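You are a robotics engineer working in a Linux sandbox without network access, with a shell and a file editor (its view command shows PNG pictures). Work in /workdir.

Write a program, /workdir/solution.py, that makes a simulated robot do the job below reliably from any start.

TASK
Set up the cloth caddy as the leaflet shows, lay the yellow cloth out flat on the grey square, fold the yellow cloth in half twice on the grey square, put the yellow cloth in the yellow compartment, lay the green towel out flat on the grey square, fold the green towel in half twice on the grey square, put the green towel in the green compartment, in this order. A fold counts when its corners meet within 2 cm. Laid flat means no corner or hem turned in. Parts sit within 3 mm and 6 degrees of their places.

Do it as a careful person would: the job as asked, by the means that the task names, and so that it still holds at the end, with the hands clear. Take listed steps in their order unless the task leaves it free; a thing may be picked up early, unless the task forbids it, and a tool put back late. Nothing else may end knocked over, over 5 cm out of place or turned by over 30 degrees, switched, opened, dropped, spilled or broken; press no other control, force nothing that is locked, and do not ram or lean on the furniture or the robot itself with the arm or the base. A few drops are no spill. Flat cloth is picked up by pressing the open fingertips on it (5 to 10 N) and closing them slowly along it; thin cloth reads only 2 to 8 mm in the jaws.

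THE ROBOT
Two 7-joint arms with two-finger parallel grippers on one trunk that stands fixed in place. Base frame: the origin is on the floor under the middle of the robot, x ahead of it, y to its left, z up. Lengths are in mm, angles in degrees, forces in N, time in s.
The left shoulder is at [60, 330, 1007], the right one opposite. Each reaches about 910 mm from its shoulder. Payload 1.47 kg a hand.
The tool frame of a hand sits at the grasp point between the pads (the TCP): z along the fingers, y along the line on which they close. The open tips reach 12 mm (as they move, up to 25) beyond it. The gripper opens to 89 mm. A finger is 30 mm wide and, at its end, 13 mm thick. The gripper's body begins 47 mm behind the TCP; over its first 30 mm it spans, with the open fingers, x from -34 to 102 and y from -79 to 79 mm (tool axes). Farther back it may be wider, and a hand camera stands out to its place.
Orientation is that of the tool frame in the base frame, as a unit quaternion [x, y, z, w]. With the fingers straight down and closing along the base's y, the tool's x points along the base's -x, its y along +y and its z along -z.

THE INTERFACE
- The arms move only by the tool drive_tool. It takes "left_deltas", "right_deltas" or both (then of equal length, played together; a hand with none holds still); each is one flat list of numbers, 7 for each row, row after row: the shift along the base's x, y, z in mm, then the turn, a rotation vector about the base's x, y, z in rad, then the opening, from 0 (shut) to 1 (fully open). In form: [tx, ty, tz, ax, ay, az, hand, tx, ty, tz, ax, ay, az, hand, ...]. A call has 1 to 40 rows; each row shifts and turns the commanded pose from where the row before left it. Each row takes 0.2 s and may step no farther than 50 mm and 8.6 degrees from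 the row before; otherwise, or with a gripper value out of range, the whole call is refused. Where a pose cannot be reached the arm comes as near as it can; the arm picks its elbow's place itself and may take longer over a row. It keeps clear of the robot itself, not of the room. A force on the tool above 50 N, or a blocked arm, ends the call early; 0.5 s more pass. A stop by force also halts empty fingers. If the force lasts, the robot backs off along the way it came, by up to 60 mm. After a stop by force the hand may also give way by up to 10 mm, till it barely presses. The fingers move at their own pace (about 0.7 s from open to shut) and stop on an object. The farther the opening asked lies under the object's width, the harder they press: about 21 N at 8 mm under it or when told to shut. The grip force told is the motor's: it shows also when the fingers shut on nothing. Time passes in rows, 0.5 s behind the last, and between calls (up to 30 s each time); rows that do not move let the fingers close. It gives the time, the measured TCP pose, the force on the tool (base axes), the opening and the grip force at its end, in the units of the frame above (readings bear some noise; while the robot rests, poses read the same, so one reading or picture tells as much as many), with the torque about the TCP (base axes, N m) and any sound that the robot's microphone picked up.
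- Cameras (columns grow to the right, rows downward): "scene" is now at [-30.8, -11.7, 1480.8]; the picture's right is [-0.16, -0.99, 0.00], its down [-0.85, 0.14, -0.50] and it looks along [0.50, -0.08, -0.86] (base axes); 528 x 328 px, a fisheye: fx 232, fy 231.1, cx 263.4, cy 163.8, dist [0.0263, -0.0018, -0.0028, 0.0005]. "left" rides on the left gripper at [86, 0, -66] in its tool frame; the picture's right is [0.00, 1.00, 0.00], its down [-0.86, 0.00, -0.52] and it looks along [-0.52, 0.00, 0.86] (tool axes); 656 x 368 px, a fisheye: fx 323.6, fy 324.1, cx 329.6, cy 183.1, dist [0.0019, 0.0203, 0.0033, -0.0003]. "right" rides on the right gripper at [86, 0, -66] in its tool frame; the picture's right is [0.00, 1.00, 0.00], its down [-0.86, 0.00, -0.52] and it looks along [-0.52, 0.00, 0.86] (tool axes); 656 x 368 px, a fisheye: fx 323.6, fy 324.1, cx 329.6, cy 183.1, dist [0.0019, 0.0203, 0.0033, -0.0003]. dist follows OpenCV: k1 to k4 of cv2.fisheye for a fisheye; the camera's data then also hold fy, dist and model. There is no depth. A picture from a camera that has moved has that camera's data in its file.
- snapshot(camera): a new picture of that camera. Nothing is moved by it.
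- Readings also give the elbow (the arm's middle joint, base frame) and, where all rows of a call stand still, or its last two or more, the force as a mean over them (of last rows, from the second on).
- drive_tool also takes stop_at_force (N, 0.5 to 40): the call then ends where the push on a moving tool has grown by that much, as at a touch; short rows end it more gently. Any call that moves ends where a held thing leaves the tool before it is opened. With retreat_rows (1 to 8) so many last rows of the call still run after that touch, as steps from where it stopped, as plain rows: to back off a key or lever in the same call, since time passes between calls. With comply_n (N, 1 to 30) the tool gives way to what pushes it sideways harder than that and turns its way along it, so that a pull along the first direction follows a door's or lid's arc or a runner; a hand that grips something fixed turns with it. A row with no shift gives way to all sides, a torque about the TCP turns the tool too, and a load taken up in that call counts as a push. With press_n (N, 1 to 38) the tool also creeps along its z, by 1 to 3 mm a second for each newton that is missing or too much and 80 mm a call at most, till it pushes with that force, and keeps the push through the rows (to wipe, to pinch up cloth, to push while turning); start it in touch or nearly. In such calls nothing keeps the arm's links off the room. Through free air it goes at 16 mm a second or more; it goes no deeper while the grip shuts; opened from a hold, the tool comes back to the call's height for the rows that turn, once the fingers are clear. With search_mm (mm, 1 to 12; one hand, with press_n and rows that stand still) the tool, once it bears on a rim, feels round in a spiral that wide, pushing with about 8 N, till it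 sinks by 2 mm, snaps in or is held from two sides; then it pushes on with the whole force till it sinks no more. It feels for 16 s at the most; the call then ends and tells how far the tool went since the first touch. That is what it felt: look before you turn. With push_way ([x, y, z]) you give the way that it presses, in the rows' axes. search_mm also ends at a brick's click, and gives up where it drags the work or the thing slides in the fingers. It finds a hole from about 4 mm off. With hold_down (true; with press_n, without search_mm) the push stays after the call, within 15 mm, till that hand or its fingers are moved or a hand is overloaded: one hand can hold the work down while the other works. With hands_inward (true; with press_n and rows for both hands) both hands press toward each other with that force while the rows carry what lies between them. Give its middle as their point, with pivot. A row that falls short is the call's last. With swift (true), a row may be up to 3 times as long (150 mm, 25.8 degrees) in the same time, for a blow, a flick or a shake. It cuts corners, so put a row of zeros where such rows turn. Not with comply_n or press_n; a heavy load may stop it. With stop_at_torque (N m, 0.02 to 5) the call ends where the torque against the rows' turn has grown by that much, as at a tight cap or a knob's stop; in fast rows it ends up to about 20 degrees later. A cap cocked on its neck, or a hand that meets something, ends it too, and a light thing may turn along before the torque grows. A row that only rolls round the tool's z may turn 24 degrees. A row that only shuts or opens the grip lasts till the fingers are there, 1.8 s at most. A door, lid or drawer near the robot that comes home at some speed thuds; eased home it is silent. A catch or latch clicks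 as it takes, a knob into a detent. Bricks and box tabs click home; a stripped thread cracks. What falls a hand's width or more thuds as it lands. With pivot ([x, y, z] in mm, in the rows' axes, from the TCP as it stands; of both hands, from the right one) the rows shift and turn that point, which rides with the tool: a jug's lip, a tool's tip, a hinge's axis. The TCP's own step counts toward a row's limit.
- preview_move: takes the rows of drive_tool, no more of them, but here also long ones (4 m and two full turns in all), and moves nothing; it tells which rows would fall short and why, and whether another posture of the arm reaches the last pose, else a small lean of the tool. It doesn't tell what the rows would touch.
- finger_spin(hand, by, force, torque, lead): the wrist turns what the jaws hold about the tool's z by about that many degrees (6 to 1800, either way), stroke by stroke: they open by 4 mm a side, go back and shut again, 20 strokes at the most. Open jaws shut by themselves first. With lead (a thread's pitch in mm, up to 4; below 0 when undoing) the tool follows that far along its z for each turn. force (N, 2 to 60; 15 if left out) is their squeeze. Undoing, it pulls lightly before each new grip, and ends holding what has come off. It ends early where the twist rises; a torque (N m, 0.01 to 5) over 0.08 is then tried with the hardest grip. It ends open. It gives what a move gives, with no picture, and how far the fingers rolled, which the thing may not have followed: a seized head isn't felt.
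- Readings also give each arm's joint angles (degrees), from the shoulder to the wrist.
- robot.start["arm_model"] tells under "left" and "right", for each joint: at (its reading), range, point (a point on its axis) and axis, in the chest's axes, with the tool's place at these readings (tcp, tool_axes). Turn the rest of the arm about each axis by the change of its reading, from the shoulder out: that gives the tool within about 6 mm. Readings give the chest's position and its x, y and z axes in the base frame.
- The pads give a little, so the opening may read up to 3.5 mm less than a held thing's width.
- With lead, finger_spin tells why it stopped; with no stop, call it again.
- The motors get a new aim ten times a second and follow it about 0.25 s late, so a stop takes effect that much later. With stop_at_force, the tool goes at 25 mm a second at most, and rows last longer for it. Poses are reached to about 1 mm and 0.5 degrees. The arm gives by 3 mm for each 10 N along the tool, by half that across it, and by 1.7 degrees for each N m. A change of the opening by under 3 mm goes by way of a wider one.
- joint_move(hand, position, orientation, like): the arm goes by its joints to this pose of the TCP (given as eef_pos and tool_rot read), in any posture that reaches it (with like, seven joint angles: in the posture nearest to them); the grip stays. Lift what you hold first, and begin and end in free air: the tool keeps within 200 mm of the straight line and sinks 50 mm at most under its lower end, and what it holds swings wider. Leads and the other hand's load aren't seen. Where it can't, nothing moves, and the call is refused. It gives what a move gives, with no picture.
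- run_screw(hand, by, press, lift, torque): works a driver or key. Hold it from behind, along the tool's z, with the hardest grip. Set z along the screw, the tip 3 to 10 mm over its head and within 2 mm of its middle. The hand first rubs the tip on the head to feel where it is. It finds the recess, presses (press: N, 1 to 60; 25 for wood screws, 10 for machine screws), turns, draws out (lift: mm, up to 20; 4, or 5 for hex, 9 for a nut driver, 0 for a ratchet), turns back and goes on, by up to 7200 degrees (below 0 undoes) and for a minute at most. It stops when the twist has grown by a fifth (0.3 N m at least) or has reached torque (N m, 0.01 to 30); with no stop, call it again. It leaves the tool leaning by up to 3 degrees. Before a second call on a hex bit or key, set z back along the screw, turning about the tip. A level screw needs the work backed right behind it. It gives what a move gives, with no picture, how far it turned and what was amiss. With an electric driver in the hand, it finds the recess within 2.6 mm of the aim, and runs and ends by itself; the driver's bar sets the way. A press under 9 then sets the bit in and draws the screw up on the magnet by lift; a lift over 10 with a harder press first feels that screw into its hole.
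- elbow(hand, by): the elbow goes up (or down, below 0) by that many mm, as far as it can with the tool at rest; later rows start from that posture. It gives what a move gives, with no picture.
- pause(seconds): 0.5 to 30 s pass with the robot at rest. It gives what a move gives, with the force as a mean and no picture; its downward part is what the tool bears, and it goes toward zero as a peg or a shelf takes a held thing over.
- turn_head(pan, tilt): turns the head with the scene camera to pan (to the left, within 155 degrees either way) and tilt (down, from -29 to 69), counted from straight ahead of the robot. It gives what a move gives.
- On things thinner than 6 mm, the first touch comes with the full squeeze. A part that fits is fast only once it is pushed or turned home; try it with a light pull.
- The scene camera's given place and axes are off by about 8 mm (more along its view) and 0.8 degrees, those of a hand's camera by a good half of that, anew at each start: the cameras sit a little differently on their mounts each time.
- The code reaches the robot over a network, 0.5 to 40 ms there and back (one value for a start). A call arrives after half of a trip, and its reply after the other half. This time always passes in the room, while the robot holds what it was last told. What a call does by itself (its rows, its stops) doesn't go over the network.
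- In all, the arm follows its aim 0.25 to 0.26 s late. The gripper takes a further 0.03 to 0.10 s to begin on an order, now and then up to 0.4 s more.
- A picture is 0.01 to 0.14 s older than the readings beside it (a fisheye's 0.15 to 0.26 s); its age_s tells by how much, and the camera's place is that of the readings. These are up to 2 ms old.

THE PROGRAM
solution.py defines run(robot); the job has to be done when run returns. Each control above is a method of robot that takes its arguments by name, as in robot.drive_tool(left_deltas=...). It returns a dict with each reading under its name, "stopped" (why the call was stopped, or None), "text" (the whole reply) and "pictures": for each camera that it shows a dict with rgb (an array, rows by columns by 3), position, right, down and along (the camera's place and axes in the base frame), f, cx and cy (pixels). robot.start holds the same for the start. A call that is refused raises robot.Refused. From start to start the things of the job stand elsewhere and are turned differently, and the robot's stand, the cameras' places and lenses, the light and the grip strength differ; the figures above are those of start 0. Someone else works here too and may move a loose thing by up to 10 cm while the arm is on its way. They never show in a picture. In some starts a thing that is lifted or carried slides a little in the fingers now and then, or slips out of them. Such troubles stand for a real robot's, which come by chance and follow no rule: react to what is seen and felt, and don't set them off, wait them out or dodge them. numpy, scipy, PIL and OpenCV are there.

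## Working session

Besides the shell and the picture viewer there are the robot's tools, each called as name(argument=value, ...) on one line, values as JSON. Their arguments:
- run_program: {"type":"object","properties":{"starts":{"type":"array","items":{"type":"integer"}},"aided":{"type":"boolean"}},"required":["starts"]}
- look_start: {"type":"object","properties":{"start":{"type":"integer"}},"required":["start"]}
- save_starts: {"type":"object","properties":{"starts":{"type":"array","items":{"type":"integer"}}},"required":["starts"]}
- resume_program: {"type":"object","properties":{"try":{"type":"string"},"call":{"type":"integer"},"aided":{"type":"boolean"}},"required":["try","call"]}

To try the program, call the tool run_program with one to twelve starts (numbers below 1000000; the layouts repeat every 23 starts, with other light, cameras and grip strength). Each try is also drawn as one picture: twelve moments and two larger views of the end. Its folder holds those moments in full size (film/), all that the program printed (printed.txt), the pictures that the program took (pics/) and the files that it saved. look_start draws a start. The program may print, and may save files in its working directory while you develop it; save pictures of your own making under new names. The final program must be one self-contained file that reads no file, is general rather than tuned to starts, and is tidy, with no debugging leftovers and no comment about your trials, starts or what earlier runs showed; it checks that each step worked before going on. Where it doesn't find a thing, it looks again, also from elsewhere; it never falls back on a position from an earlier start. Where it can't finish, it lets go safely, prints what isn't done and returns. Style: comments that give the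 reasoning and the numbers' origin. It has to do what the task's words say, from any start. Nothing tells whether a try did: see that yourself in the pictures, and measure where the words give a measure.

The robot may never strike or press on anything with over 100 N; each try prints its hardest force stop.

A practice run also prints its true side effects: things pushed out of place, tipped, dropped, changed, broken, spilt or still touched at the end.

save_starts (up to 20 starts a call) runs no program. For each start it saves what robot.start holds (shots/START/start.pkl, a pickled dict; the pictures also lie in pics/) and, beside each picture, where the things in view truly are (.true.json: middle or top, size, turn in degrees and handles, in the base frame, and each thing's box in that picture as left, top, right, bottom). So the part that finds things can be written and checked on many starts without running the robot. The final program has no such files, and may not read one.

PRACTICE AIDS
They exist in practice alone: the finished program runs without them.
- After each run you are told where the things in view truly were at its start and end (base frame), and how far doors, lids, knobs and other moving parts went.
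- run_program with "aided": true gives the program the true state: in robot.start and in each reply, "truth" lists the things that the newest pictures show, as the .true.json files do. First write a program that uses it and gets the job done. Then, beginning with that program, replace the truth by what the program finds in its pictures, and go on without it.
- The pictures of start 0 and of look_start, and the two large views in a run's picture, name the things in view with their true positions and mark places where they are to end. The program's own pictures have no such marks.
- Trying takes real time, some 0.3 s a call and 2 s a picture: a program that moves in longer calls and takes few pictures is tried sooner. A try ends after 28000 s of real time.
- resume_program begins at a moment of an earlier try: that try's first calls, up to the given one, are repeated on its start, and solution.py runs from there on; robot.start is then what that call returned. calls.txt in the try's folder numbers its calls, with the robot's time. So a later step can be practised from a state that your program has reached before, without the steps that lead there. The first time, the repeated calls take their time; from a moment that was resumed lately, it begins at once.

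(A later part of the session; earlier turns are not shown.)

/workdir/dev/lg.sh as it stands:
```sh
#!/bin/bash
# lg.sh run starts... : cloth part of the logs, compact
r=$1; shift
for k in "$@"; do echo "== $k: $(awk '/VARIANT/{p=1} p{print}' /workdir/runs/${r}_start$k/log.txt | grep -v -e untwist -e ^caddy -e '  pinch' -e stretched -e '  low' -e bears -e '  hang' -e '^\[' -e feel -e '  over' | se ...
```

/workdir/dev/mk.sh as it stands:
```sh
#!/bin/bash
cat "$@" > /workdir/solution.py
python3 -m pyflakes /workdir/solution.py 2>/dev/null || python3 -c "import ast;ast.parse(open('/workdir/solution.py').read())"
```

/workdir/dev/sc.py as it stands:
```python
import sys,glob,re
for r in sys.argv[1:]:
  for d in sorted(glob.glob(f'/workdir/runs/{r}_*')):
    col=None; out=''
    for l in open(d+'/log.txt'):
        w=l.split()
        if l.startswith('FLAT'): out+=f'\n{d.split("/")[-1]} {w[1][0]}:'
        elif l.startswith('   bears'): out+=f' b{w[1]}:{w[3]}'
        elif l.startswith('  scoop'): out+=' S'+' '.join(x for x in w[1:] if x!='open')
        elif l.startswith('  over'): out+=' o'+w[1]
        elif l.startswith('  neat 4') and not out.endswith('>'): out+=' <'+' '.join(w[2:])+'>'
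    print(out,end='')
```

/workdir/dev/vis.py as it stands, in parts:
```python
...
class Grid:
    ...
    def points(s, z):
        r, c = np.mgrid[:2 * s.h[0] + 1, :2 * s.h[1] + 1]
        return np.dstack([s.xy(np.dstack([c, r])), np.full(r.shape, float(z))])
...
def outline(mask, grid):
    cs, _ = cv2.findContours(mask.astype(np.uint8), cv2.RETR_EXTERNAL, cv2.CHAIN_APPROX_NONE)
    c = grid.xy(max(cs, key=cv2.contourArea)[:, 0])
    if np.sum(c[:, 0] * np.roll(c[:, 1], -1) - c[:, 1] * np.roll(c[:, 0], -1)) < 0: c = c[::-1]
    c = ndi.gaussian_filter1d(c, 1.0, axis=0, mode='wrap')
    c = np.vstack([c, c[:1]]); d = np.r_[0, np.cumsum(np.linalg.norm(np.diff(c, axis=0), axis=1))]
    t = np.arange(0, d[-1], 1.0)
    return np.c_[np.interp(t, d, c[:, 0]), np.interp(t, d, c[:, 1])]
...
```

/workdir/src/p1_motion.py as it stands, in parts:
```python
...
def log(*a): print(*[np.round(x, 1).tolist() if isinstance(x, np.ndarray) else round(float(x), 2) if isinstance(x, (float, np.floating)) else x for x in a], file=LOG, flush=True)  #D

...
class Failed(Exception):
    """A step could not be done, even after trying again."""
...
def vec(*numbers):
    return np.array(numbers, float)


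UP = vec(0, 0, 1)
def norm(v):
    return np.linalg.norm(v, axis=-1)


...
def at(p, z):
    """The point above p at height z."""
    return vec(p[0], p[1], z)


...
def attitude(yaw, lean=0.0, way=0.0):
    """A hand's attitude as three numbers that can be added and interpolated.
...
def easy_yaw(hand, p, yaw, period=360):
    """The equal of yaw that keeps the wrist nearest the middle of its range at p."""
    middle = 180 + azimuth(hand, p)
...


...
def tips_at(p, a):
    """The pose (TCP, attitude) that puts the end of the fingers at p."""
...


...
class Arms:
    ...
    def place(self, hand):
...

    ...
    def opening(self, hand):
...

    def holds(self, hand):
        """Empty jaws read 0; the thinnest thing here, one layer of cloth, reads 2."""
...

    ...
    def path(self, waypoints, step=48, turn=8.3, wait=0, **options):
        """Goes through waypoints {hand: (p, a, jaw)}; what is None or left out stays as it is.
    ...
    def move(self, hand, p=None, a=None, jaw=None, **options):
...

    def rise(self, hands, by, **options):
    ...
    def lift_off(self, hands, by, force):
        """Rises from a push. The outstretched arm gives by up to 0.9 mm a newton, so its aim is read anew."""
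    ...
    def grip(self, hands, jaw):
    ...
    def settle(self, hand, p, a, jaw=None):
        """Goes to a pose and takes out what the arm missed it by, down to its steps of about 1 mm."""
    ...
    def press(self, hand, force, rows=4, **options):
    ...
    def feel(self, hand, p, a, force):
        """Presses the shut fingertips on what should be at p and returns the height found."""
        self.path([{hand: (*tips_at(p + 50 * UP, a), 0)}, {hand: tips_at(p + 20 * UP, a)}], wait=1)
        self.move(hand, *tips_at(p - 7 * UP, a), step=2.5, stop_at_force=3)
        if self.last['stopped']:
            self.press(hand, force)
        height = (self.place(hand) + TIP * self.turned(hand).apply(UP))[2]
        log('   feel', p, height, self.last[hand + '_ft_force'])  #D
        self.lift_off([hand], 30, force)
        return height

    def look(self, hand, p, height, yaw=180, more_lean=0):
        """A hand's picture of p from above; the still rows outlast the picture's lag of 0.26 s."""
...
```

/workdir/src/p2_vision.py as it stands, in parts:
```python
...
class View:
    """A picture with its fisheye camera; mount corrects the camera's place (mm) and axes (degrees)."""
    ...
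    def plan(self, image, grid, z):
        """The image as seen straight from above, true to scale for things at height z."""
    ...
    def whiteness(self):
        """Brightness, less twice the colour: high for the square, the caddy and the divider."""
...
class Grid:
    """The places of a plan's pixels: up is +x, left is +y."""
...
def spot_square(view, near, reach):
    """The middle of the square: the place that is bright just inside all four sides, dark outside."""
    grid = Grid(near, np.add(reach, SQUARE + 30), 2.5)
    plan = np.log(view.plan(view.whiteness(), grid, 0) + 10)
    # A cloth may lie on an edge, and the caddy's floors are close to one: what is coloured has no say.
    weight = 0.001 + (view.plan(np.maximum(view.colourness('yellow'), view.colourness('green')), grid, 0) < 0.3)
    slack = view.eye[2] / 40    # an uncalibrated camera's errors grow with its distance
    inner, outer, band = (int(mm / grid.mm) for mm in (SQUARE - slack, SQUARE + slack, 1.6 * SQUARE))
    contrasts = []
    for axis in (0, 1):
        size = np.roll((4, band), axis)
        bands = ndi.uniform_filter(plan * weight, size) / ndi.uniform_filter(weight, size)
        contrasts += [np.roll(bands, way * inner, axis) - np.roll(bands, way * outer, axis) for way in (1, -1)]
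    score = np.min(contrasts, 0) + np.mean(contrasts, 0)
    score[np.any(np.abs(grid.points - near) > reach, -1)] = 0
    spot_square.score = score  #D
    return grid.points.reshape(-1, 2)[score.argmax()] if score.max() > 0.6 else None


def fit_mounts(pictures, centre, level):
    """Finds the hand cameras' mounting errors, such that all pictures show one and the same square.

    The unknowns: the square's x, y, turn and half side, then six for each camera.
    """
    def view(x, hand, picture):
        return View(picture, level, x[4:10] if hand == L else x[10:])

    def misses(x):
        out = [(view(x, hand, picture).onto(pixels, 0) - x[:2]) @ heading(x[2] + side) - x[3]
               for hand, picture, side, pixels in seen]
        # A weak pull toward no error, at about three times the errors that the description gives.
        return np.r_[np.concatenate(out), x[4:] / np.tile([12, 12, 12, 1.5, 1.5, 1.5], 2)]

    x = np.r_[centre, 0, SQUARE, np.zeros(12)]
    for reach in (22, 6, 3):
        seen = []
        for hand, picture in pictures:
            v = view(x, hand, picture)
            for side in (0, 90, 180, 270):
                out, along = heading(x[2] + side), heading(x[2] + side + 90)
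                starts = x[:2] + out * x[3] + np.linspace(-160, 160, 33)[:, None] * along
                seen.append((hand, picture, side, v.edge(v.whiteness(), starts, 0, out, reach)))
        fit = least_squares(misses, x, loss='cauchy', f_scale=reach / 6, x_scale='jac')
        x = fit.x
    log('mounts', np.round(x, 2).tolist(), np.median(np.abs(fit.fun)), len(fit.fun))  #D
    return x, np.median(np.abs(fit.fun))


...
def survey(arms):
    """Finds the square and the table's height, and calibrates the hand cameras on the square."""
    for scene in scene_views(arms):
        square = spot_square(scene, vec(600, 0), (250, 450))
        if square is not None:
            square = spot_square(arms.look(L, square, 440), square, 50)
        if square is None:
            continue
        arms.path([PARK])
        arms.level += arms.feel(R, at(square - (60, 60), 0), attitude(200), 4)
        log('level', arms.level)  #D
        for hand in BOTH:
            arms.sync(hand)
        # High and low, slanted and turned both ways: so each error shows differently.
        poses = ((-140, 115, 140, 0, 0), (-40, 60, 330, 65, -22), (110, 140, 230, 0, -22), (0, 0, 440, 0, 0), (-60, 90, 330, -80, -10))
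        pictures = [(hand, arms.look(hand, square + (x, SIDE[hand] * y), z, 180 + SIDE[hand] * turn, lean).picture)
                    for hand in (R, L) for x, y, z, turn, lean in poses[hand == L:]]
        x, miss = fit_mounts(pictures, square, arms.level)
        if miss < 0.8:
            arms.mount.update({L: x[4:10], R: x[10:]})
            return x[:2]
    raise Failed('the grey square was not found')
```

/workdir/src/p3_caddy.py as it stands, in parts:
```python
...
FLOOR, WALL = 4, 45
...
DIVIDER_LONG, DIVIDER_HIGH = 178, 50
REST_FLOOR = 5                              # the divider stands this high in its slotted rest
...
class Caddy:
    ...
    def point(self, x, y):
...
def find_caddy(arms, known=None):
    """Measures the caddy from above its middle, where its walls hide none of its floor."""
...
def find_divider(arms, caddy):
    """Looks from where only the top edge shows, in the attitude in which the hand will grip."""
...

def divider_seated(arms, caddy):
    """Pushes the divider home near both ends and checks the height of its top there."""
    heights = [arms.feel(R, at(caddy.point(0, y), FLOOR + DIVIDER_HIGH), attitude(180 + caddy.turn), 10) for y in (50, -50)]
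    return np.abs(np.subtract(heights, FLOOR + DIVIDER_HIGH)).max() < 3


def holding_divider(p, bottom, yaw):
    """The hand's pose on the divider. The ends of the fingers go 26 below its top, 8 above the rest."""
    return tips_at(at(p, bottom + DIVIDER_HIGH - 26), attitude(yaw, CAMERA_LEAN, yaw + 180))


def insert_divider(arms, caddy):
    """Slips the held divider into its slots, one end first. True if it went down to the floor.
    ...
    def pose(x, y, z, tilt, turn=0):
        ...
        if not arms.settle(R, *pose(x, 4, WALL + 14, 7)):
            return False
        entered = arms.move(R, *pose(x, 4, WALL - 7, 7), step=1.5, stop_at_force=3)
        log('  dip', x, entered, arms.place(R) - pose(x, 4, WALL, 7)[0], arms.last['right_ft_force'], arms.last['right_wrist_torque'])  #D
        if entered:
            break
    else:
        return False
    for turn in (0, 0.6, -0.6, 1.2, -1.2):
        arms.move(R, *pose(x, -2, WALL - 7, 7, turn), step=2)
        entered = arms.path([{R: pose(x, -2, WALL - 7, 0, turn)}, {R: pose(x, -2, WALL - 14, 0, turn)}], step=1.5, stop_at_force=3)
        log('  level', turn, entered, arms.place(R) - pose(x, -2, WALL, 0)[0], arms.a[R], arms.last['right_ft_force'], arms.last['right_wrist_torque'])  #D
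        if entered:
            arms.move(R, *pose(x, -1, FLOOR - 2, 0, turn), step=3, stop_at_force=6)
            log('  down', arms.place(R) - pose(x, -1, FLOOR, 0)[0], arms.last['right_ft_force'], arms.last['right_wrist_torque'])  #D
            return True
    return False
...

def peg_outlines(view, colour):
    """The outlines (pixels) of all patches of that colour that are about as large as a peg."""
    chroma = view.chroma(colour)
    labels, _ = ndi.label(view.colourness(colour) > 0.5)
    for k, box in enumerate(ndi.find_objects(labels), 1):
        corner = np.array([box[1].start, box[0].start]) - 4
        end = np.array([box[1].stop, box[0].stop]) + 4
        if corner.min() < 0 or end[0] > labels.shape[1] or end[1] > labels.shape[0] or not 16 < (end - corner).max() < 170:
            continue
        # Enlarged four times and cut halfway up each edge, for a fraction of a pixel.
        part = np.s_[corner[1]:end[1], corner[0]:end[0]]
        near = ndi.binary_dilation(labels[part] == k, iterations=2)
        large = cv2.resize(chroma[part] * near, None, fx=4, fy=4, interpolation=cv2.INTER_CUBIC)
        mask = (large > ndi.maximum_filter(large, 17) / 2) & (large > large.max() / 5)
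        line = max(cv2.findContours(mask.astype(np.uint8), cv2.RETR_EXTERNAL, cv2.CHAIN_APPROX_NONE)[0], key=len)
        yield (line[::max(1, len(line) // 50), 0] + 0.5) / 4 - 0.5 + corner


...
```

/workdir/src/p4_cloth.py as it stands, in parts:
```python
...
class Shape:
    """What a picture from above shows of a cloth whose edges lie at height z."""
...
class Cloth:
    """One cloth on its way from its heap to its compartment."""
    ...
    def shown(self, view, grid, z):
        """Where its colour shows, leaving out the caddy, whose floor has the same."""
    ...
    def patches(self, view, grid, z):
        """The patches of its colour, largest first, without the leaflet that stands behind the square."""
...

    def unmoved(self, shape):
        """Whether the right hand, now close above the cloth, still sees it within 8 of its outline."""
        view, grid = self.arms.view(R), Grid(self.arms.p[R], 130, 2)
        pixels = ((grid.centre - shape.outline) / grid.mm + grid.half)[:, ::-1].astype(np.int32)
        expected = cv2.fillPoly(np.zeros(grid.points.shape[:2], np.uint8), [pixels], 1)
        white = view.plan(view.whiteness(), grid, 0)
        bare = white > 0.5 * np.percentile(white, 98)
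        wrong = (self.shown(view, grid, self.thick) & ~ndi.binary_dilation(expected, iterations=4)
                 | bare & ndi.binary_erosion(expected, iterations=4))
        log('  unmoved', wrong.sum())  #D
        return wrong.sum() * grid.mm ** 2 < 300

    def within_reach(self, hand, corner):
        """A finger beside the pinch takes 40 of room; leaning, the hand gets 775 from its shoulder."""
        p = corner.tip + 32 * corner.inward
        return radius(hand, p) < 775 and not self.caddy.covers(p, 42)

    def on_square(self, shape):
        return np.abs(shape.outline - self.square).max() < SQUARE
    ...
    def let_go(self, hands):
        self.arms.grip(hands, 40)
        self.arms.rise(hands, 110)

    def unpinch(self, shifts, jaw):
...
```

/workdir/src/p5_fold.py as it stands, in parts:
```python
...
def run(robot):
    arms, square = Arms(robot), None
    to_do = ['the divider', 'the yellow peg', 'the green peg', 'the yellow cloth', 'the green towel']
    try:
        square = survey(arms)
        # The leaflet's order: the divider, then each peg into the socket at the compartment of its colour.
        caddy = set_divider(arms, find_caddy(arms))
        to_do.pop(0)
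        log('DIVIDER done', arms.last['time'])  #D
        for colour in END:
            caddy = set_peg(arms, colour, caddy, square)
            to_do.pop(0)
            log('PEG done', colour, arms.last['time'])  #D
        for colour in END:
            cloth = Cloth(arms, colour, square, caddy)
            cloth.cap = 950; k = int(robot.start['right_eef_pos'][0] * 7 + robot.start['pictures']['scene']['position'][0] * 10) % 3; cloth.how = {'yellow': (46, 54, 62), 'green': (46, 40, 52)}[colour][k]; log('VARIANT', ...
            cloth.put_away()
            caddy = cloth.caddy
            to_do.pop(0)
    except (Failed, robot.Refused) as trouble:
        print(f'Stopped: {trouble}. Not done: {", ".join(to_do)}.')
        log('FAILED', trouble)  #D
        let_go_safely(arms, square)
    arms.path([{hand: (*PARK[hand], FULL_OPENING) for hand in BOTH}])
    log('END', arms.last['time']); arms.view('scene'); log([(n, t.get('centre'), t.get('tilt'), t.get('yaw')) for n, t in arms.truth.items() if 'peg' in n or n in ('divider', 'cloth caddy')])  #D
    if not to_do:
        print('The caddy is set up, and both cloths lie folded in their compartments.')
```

View /workdir/dev/m.png

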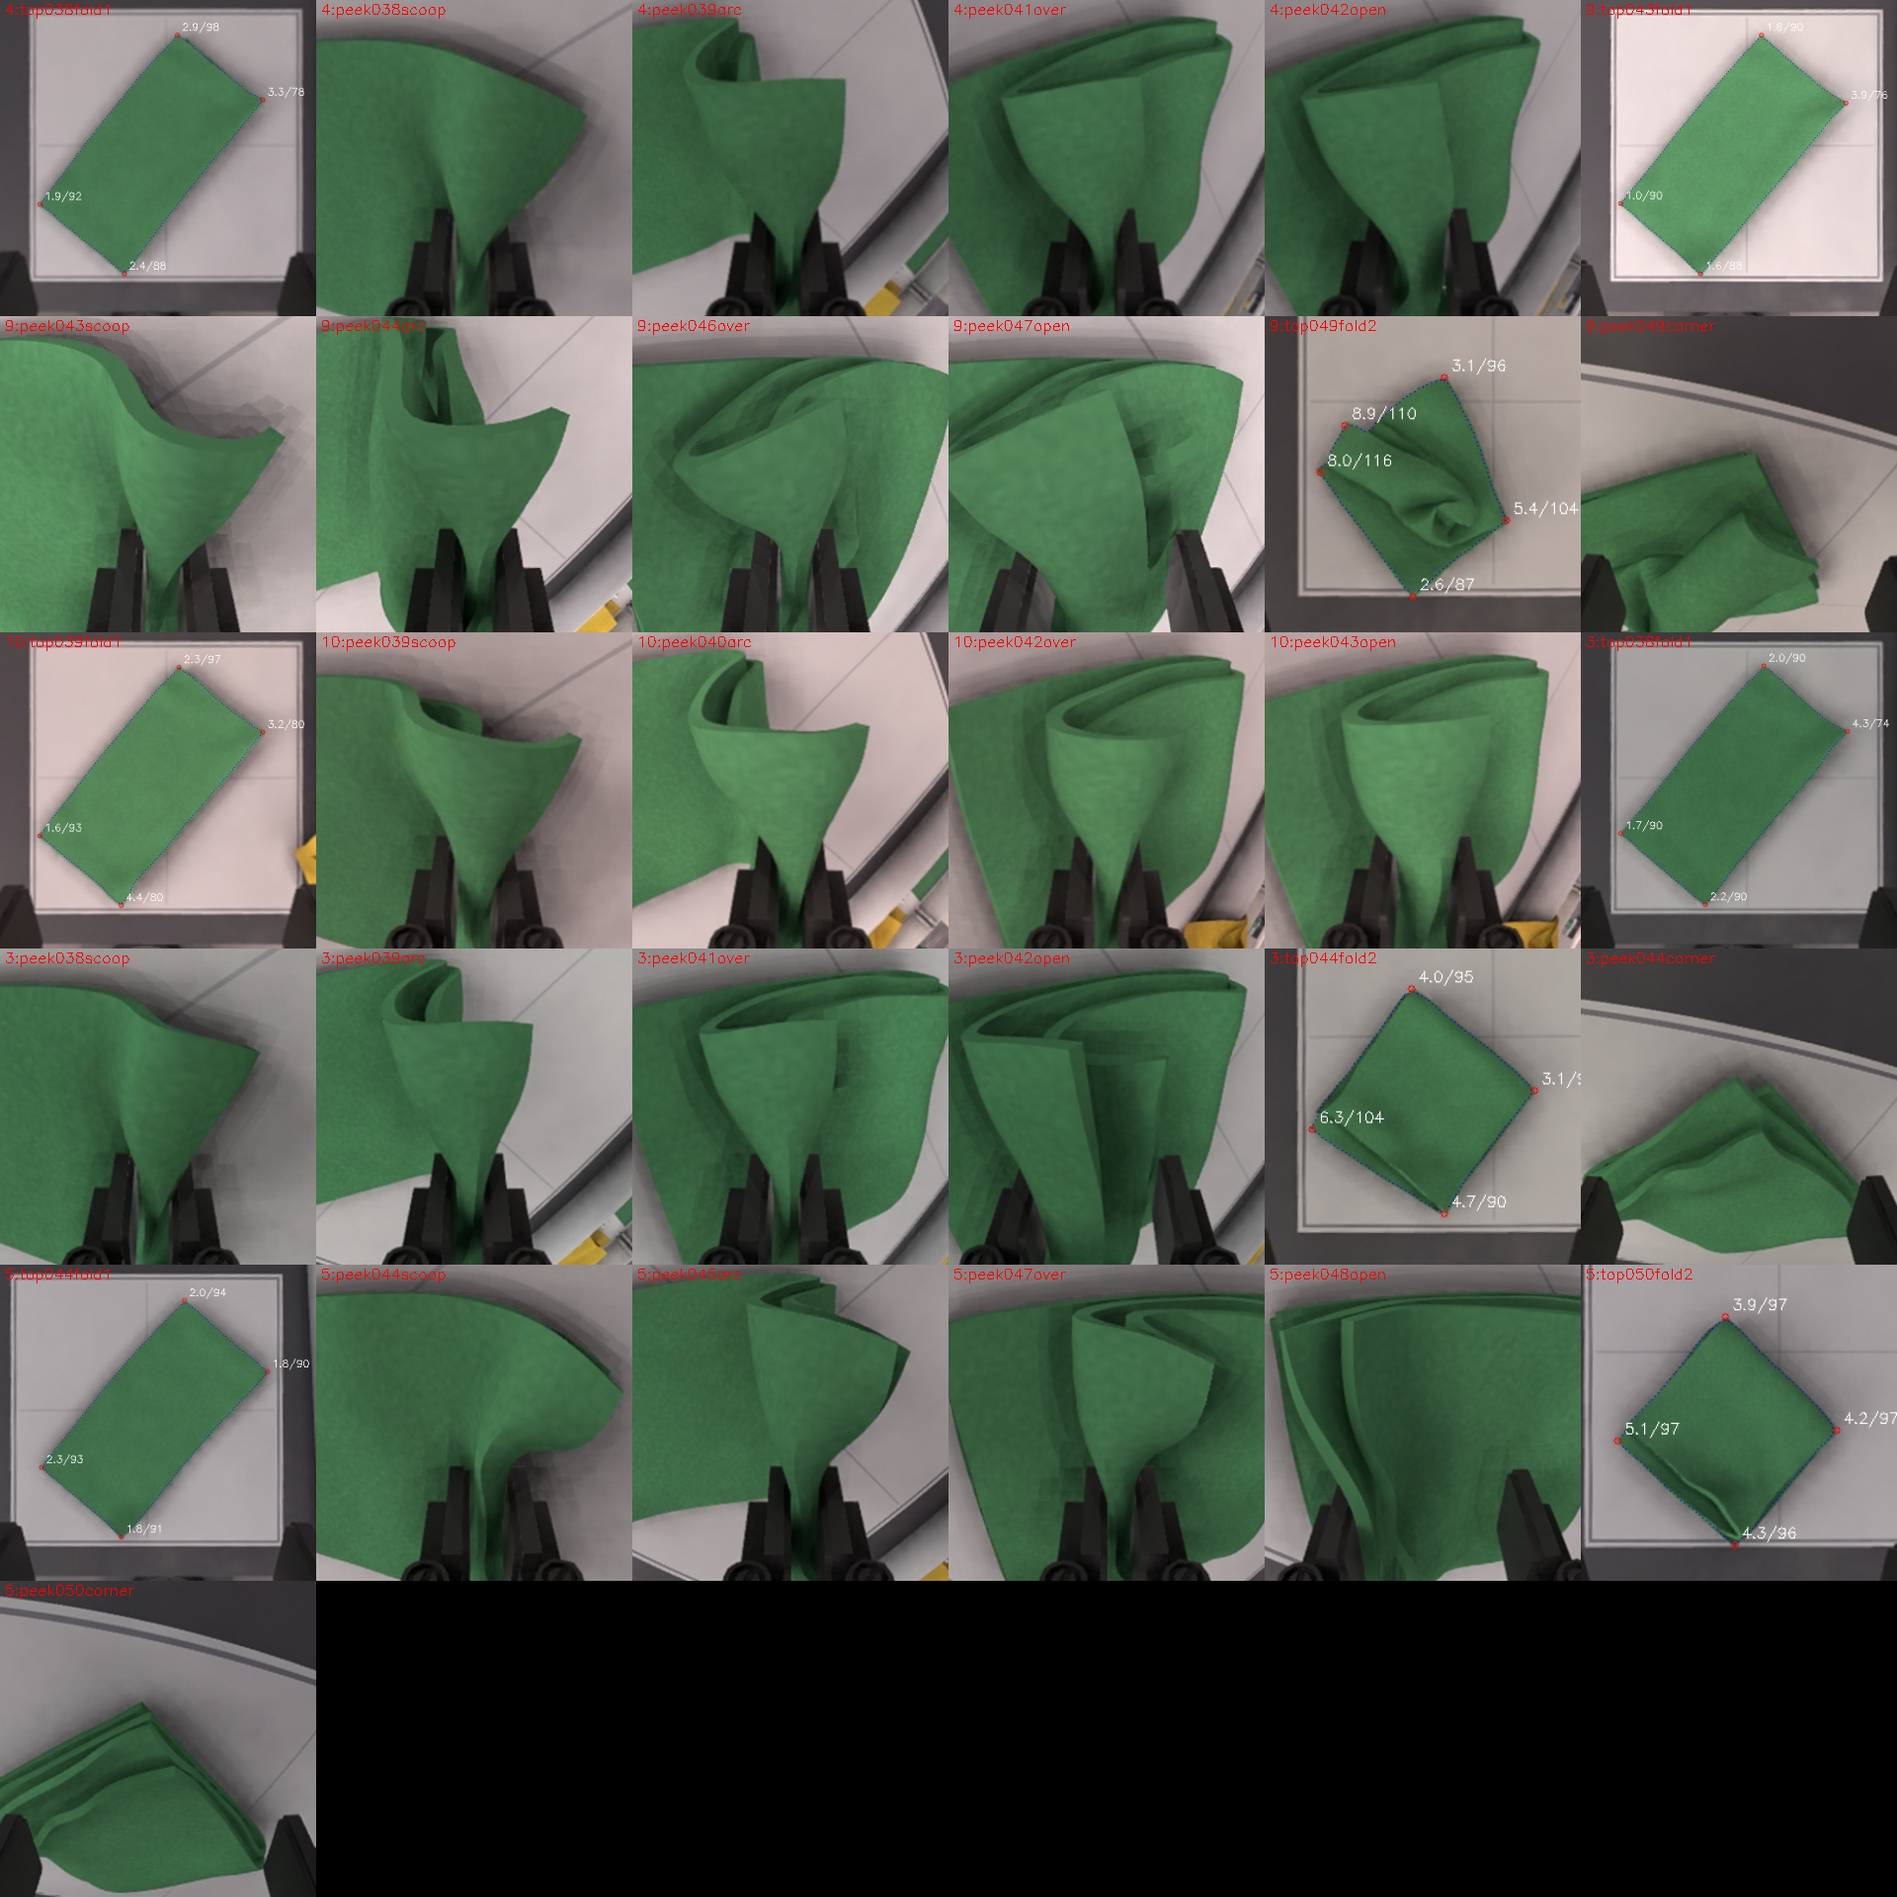

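```bash
cd /workdir; python3 dev/sc.py 028 | cut -c1-260; echo; dev/lg.sh 028 13 53 | cut -c1-1500; python3 - <<'EOF'
import cv2,numpy as np
a=cv2.imread('runs/028_start12/peek076scoop.png'); b=cv2.imread('runs/028_start12/peek079scoop.png')
cv2.imwrite('dev/t.png',cv2.resize(np.hstack([a[:, 130:560],b[:,130:560]]),None,fx=2,fy=2,interpolation=cv2.INTER_CUBIC))
EOF
```

```text
028_start12 y: b2.2:0.19 S46 3.9 3.6 b2.2:0.13 S46 3.4 3.2 b2.2:-0.13 S46 8.2 3.6 b2.2:0.13 S46 3.0 3.0 b2.2:0.35 S46 6.3 3.9 b2.2:0.01 S46 3.1 3.1 b2.2:0.07 S46 3.1 3.1
028_start12 y: b2.2:0.13 S46 12.8 12.8 o12.9 <[30.7, 14.3] 0.78 1111>
028_start13 y: b2.2:0.08 S46 6.8 6.4 o6.0 <[-0.2, -3.2] 0.97 0> b4.4:-0.77 b3.4:-0.74 b2.43:0.37 S54 12.4 12.4 <[-4.6, -30.6] 0.76 671>
028_start13 y: b2.2:0.33 S46 2.8 2.8
028_start13 y: b2.2:-0.25 S46 4.0 3.5
028_start14 y: b2.2:0.15 S46 7.1 7.1 o6.0 <[0.3, -3.4] 0.97 0> b4.4:-0.76 b3.41:-0.67 b2.54:0.3 S46 8.4 8.4
028_start14 g: b6.6:0.19 S46 12.5 12.0 o12.8 <[5.3, -9.1] 0.94 99>
028_start14 g:
028_start16 y: b2.2:-0.04 S46 5.6 5.6 o4.9 <[-0.1, -0.2] 0.97 0> b4.4:-1.04 b3.1:-0.21 S54 6.9 6.8
028_start16 g:
028_start18 y: b2.2:-0.31 S46 7.0 5.0 o4.8 <[1.2, 0.2] 0.96 0>
028_start19 y: b2.2:0.18 S46 6.8 6.4 o5.5 <[-1.0, -1.9] 0.96 5>
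028_start21 y: b2.2:-0.07 S46 7.1 6.2 o6.0 <[-0.2, -3.1] 0.97 0> b4.4:-0.82 b3.33:-0.46 S46 11.3 8.1
028_start21 g:
028_start43 y:
028_start51 y: b2.2:-0.19 S46 4.9 3.9 b2.2:-0.09 S46 3.4 3.4 b2.2:-0.05 S46 12.7 12.0 o2.7 <[51.1, 18.5] 0.75 630>
028_start51 y: b2.2:0.27 S46 11.9 11.9 o11.9 <[-1.7, -2.5] 0.96 0> b4.4:-0.83 b3.33:-0.51 b2.66:-0.09 S54 13.7 12.3
028_start52 y: b2.2:0.05 S46 7.3 6.8 o6.0 <[-0.1, -2.3] 0.96 0>
028_start53 y: b2.2:0.27 S46 5.1 4.4 o4.4 <[15.9, -7.0] 0.91 18>
028_start53 y: b2.2:0.1 S46 12.7 12.7 o12.9 <[49.6, -6.0] 0.86 2067>

== 13: VARIANT 54 027:0.39 029_d:0.37 032_s:0.99 FLAT u 0 <1True@322> 034fold1:0.5 neat 2 [1.1, -3.9] 0.98 0 u 52 sc 6.4 <2True@347> 039fold2:0.25 neat 4 [-0.2, -3.2] 0.97 0 u 48 sc 12.4 laid 12.4 stowed 134.05 224 <4False@420> 050fold2:0.15 neat 4 [-4.6, -30.6] 0.76 671 053_d:0.22 057_s:0.48 060_x:0.81 063_s:0.98 FLAT u 0 <1True@628> 065fold1:0.5 neat 2 [4.8, -3.5] 0.96 0 u 0 sc 2.8 <2False@641> 068fold1:0.49 neat 2 [1.7, -5.0] 0.96 106 072_s:0.45 075_s:0.98 FLAT u 0 <1True@753> 077fold1:0.5 neat 2 [4.2, -4.6] 0.96 0 u 77 <2False@761> 079fold1:0.5 neat 2 [5.2, -4.0] 0.96 0 u 35 sc 3.5 <2False@777> 082fold1:0.47 neat 2 [-1.0, -2.9] 0.93 0 u 110 <2False@785> 084fold1:0.47 neat 2 [-0.5, -3.0] 0.92 0 u 113 <2False@792> 086fold1:0.47 neat 2 [-0.9, -2.8] 0.92 0 u 84 <2False@800> 088fold1:0.47 neat 2 [-0.9, -3.0] 0.92 0 u 91 <2False@808> 090fold1:0.47 neat 2 [-1.0, -2.9] 0.93 0 u 90 <2False@816> 092fold1:0.47 neat 2 [-0.9, -3.2] 0.93 0 u 113 <2False@823> 094fold1:0.47 neat 2 [-1.0, -2.9] 0.93 0 FAILED the yellow cloth could not be folded and put away END 834.0 
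== 53: VARIANT 62 029:0.36 031_d:0.4 034_s:0.77 037_s:0.95 040_s:0.97 FLAT u 0 <1True@439> 042fold1:0.49 neat 2 [-2.8, -5.0] 0.98 0 u 0 sc 4.4 <2True@465> 047fold2:0.26 neat 4 [15.9, -7.0] 0.91 18 052_x:0.32 SHORT 297 right STOP 303 stopped in row 5 (right hand): the force on the tool passed its limit at 50 N (the readings are from after the stop) STOP 309 stopped in row 4 (right hand): the force on the tool passed its limit at 50 N (the readings are from after the stop) (hand on the other arm) SHORT 313 left 058_x:0.35 060_d:0.36 062_t:0.45 066_s:0.56 069_x:0.82 072_s:0.97 FLAT u 0 <1True@781> 074fold1:0.5 neat 2 [-0.4, -3.9] 0.98 0 u 45 sc 12.7 <2True@805> 079fold2:0.3 neat 4 [49.6, -6.0] 0.86 2067 083_s:0.41 086_s:0.62 089_s:0.93 FAILED the yellow cloth could not be laid flat END 956.9 
```

View /workdir/dev/t.png

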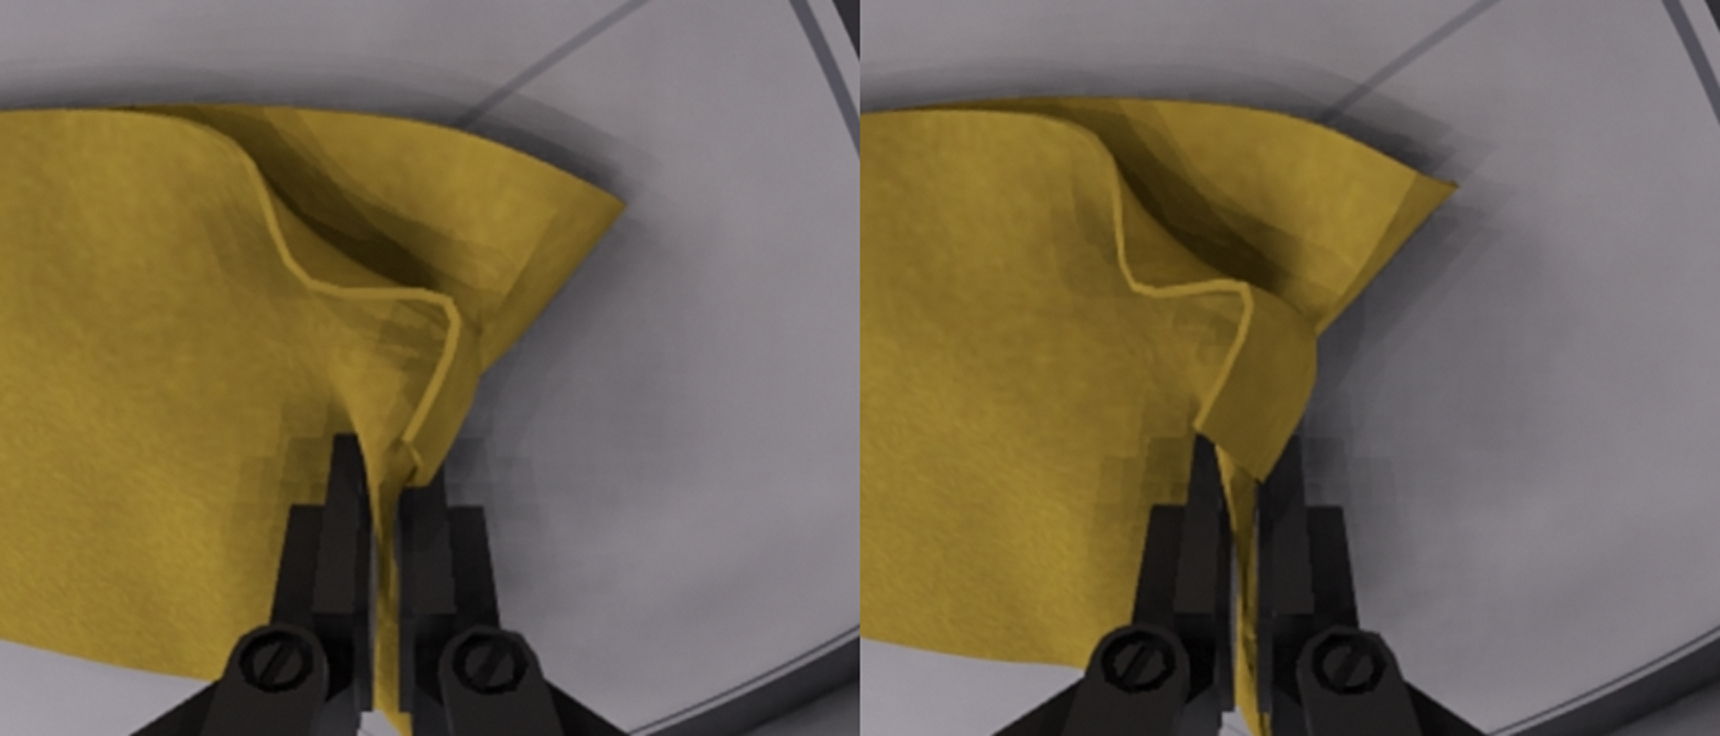

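```bash
cd /workdir/src; cp p3_caddy.py ../dev/p3_v28.py; cp p4_cloth.py ../dev/p4_v28.py; cp p5_fold.py ../dev/p5_v28.py; python3 - <<'EOF'
def sub(f, old, new, cnt=1):
    s=open(f).read(); assert s.count(old)>=1, (f, old); open(f,'w').write(s.replace(old,new) if cnt==0 else s.replace(old,new,cnt))
def between(f, a, b, new):
    s=open(f).read(); i=s.index(a); j=s.index(b,i); open(f,'w').write(s[:i]+new+s[j:])

# survey: every side has to be seen
sub('p2_vision.py', "    return x, np.median(np.abs(fit.fun))\n", """    # Some 200 points are found on a free side; with a side missing, the fit would be of something else.
    fewest = min(sum(len(pixels) for _, _, s, pixels in seen if s == side) for side in (0, 90, 180, 270))
    log('fewest', fewest)  #D
    return x if fewest > 60 and np.median(np.abs(fit.fun)) < 0.8 else None
""")
sub('p2_vision.py', """        x, miss = fit_mounts(pictures, square, arms.level)
        if miss < 0.8:
""", """        x = fit_mounts(pictures, square, arms.level)
        if x is not None:
""")
sub('p2_vision.py', "spot_square(arms.look(L, square, 440), square, 50)", "spot_square(arms.look(L, square, 440), square, 65)")
sub('p2_vision.py', "    spot_square.score = score  #D\n", "")

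# feel: guarded all the way
sub('p1_motion.py', """        self.path([{hand: (*tips_at(p + 50 * UP, a), 0)}, {hand: tips_at(p + 20 * UP, a)}], wait=1)
        self.move(hand, *tips_at(p - 7 * UP, a), step=2.5, stop_at_force=3)
""", """        self.move(hand, *tips_at(p + 50 * UP, a), 0, wait=1)
        if self.move(hand, *tips_at(p + 12 * UP, a), stop_at_force=5):
            self.move(hand, *tips_at(p - 7 * UP, a), step=2.5, stop_at_force=3)
""")

between('p3_caddy.py', 'def divider_seated', 'def holding_divider', '')
between('p3_caddy.py', '    for turn in (0, 0.6, -0.6, 1.2, -1.2):', 'def peg_outlines', '''    # Aimed 2 beyond the wall, the corner keeps bearing on it: the caddy gives way at 3 N.
    for turn in (0, 0.6, -0.6, 0, 1.2, -1.2):
        arms.move(R, *pose(x, -3, WALL - 7, 7, turn), step=2, wait=1)
        level = pose(x, -3.5, WALL - 7, 0, turn)
        arms.path([{R: level}, {R: pose(x, -3.5, WALL - 14, 0, turn)}], step=1.2, stop_at_force=4)
        log('  level', turn, arms.last['stopped'] is None, arms.place(R) - pose(x, -3.5, WALL, 0)[0], arms.a[R], arms.last['right_ft_force'], arms.last['right_wrist_torque'])  #D
        # Level and 6 below the rim, the other end is in, even if the slots' rubbing stopped the hand.
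        if norm(arms.a[R][1:] - level[1][1:]) < 0.8 and arms.place(R)[2] < level[0][2] + 1:
            for _ in range(2):
                arms.move(R, *pose(x, -2.5, FLOOR - 2, 0, turn), step=3, stop_at_force=6)
                log('  down', arms.place(R) - pose(x, -2.5, FLOOR, 0)[0], arms.last['right_ft_force'], arms.last['right_wrist_torque'])  #D
                if arms.place(R)[2] < level[0][2] - 20:
                    return True
            return False
    return False


def take_divider(arms, middle, yaw, bottom):
    # The fingers keep the lean of the look, so the camera's errors are the same as over the caddy.
    arms.settle(R, *holding_divider(middle, bottom + 40, yaw), 30)
    if arms.move(R, *holding_divider(middle, bottom, yaw), stop_at_force=5):
        arms.grip([R], 0)
    log('  grip', arms.opening(R), arms.last['right_ft_force'], arms.last['right_wrist_torque'], arms.place(R) - arms.p[R])  #D
    arms.rise([R], 16, step=6)
    arms.rise([R], 85)


def level_divider(arms, square):
    """A touch at one end swivels the divider in the fingers; pushed down on the table, it swivels back."""
    p = square - (60, 40)
    arms.path([{R: holding_divider(p, bottom, easy_yaw(R, p, 270))} for bottom in (90, 30)])
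    arms.move(R, arms.p[R] - 35 * UP, stop_at_force=3)
    arms.press(R, 12, 10)
    log('  levelled', arms.place(R) - holding_divider(p, 0, easy_yaw(R, p, 270))[0], arms.last['right_ft_force'], arms.last['right_wrist_torque'])  #D
    arms.lift_off([R], 90, 12)


def set_divider(arms, caddy, square):
    for attempt in range(6):
        if not arms.holds(R):
            take_divider(arms, *find_divider(arms, caddy), REST_FLOOR)
        elif attempt:
            level_divider(arms, square)
        caddy = find_caddy(arms, caddy)
        if arms.holds(R) and not insert_divider(arms, caddy):
            arms.rise([R], 70, step=15)
            continue
        arms.grip([R], 24)
        arms.rise([R], 60)
        # A push near each end sends it home and tells how high its top is there.
        caddy = find_caddy(arms, caddy)
        top = FLOOR + DIVIDER_HIGH
        proud = vec(*(arms.feel(R, at(caddy.point(0, y), top), attitude(180 + caddy.turn), 10) for y in (50, -50))) - top
        if np.abs(proud).max() < 3:
            return caddy
        if proud.min() > -3:
            arms.grip([R], 30)
            take_divider(arms, caddy.centre, easy_yaw(R, caddy.centre, caddy.turn + 270), FLOOR + proud.mean())
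    raise Failed('the divider is not in its slots')


''')
sub('p5_fold.py', "set_divider(arms, find_caddy(arms))", "set_divider(arms, find_caddy(arms), square)")

between('p4_cloth.py', '    def unmoved(self, shape):', '    def within_reach', '''    def unmoved(self, shape):
        """Whether the right hand, now close above the cloth, still sees it within 8 of its outline."""
        view, grid = self.arms.view(R), Grid(self.arms.p[R], 130, 2)

        def area(outline):
            pixels = ((grid.centre - outline) / grid.mm + grid.half)[:, ::-1].astype(np.int32)
            return cv2.fillPoly(np.zeros(grid.points.shape[:2], np.uint8), [cv2.convexHull(pixels)], 1)

        # A crease stands up to 30 high, and from so near it seems to lie farther out.
        raised = view.eye[:2] + (shape.outline - view.eye[:2]) * view.eye[2] / (view.eye[2] - 30)
        white = view.plan(view.whiteness(), grid, 0)
        bare = white > 0.5 * np.percentile(white, 98)
        wrong = (self.shown(view, grid, 0) & ~ndi.binary_dilation(area(np.vstack([shape.outline, raised])), iterations=4)
                 | bare & ndi.binary_erosion(area(shape.outline), iterations=6))
        log('  unmoved', wrong.sum())  #D
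        return wrong.sum() * grid.mm ** 2 < 400

''')
sub('p4_cloth.py', """        self.arms.rise(hands, 110)
""", """        self.arms.path([{hand: (at(self.arms.p[hand], max(self.arms.p[hand][2], 150)),) for hand in hands}])
""")
EOF
../dev/mk.sh p1_motion.py p2_vision.py p3_caddy.py p4_cloth.py p5_fold.py; cat > ../dev/tun.py <<'EOF'
import sys,pickle,glob,os,re; sys.path.insert(0,'/workdir'); os.chdir('/tmp')
import solution; from solution import *
solution.log=lambda *a: OUT.append(a)
class A: pass
res=[]
for d in sorted(glob.glob('/workdir/runs/028_*')):
    L_=open(d+'/log.txt').read().split('\n'); col='yellow'; cad=None; last=None; row=[]
    for l in L_:
        if l.startswith('caddy'): x=eval(l[6:l.index(']')+1]); cad=Caddy(vec(*x[:2]),x[2])
        if l.startswith('FLAT'): col=l.split()[1]
        if l.startswith('look'): last=l
        if l.startswith('  unmoved'):
            n=int(last.split()[1][:3]); layers=2 if 'fold1' in last else 4 if 'fold2' in last else 1
            def S(n):
                f=glob.glob(f'{d}/snap_{n:03d}_*')[0]; s=pickle.load(open(f,'rb')); return s,View(s['pic'],s['level'],s['mount'])
            s,v=S(n); a=A(); c=Cloth(a,col,vec(605,0),cad); cen=vec(*eval(re.search(r'centre (\[.*?\])',last)[1])); g=Grid(cen,270); z=c.thick*(layers-.5)
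            sh=Shape(v,g,ndi.binary_fill_holes(c.patches(v,g,z)[0]),z)
            m=n+1
            while S(m)[0]['last']['right_eef_pos'][2]>880 or 'left' in glob.glob(f'{d}/snap_{m:03d}_*')[0]: m+=1
            s2,v2=S(m); a.view=lambda h:v2; a.p={R:np.array(s2['last']['right_eef_pos'])}
            OUT=[]; c.unmoved(sh); o=sh.outline
            for sh_ in ((15,0),(0,15),(-15,0),(0,-15)): sh.outline=o+sh_; c.unmoved(sh)
            row.append(f'{col[0]}{layers}:{l.split()[1]}>'+'/'.join(str(x[1]) for x in OUT))
            if len(row)>5: break
    print(d[-7:],*row)
EOF
python3 ../dev/tun.py
```

```text
start12 y1:0>0/0/270/0/238 y2:57>0/212/180/138/50 y2:0>0/249/164/95/76 y2:6>45/409/151/52/249 y2:2>0/327/141/70/199 y2:2>19/381/151/55/194
start13 y1:0>0/1/446/0/161 y2:52>0/215/139/97/84 y4:48>0/169/209/32/52 y1:0>0/0/261/1/276 y2:0>0/191/81/128/269 y1:0>0/0/336/0/233
start14 y1:0>0/0/433/0/134 y2:6>0/222/144/102/62 y4:109>0/204/231/20/56 y4:52>0/168/295/100/7 g1:0>0/0/444/0/111 g2:73>0/182/171/110/34
start16 y1:0>0/0/285/0/279 y2:0>0/110/238/219/58 y4:109>0/177/200/19/36 y4:78>0/138/202/76/30 y4:65>0/157/191/56/27 g1:0>0/0/164/0/341
start17
start18 y1:0>0/0/356/0/226 y2:0>0/188/213/146/14 y4:153>0/203/173/7/96 y4:187>0/204/136/9/151 y4:208>0/179/126/15/154 y4:170>0/209/142/8/161
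start19 y1:0>0/0/118/0/0 y2:8>0/153/208/185/34 y4:118>0/188/201/20/115 y4:116>0/175/199/43/95 y4:155>0/192/179/8/130 y4:146>0/191/180/13/134
start21 y1:0>0/1/448/1/149 y2:46>0/139/148/176/88 y4:44>0/280/252/6/112 g1:0>0/1/333/0/228 g2:209>0/224/119/83/151 g2:202>0/225/126/65/118
start43 y1:0>0/0/350/1/235 y2:140>0/157/139/159/62 y2:152>0/164/99/117/114 y2:170>0/157/157/156/53 y2:147>0/148/115/159/91 y2:143>0/174/104/112/106
start51 y1:0>0/1/187/0/300 y2:0>0/125/248/203/50 y2:19>56/381/136/38/270 y2:14>59/390/143/37/287 y1:0>0/0/243/0/265 y2:16>0/183/169/93/52
start52 y1:0>0/0/377/0/228 y2:9>0/184/131/101/57 y4:135>0/183/116/6/177 y4:131>0/122/119/5/105 y4:118>0/209/168/2/138 y4:138>0/208/146/11/175
start53 y1:0>0/0/349/0/194 y2:0>0/147/185/149/75 y1:0>0/1/446/0/96 y2:45>0/169/152/129/44
```

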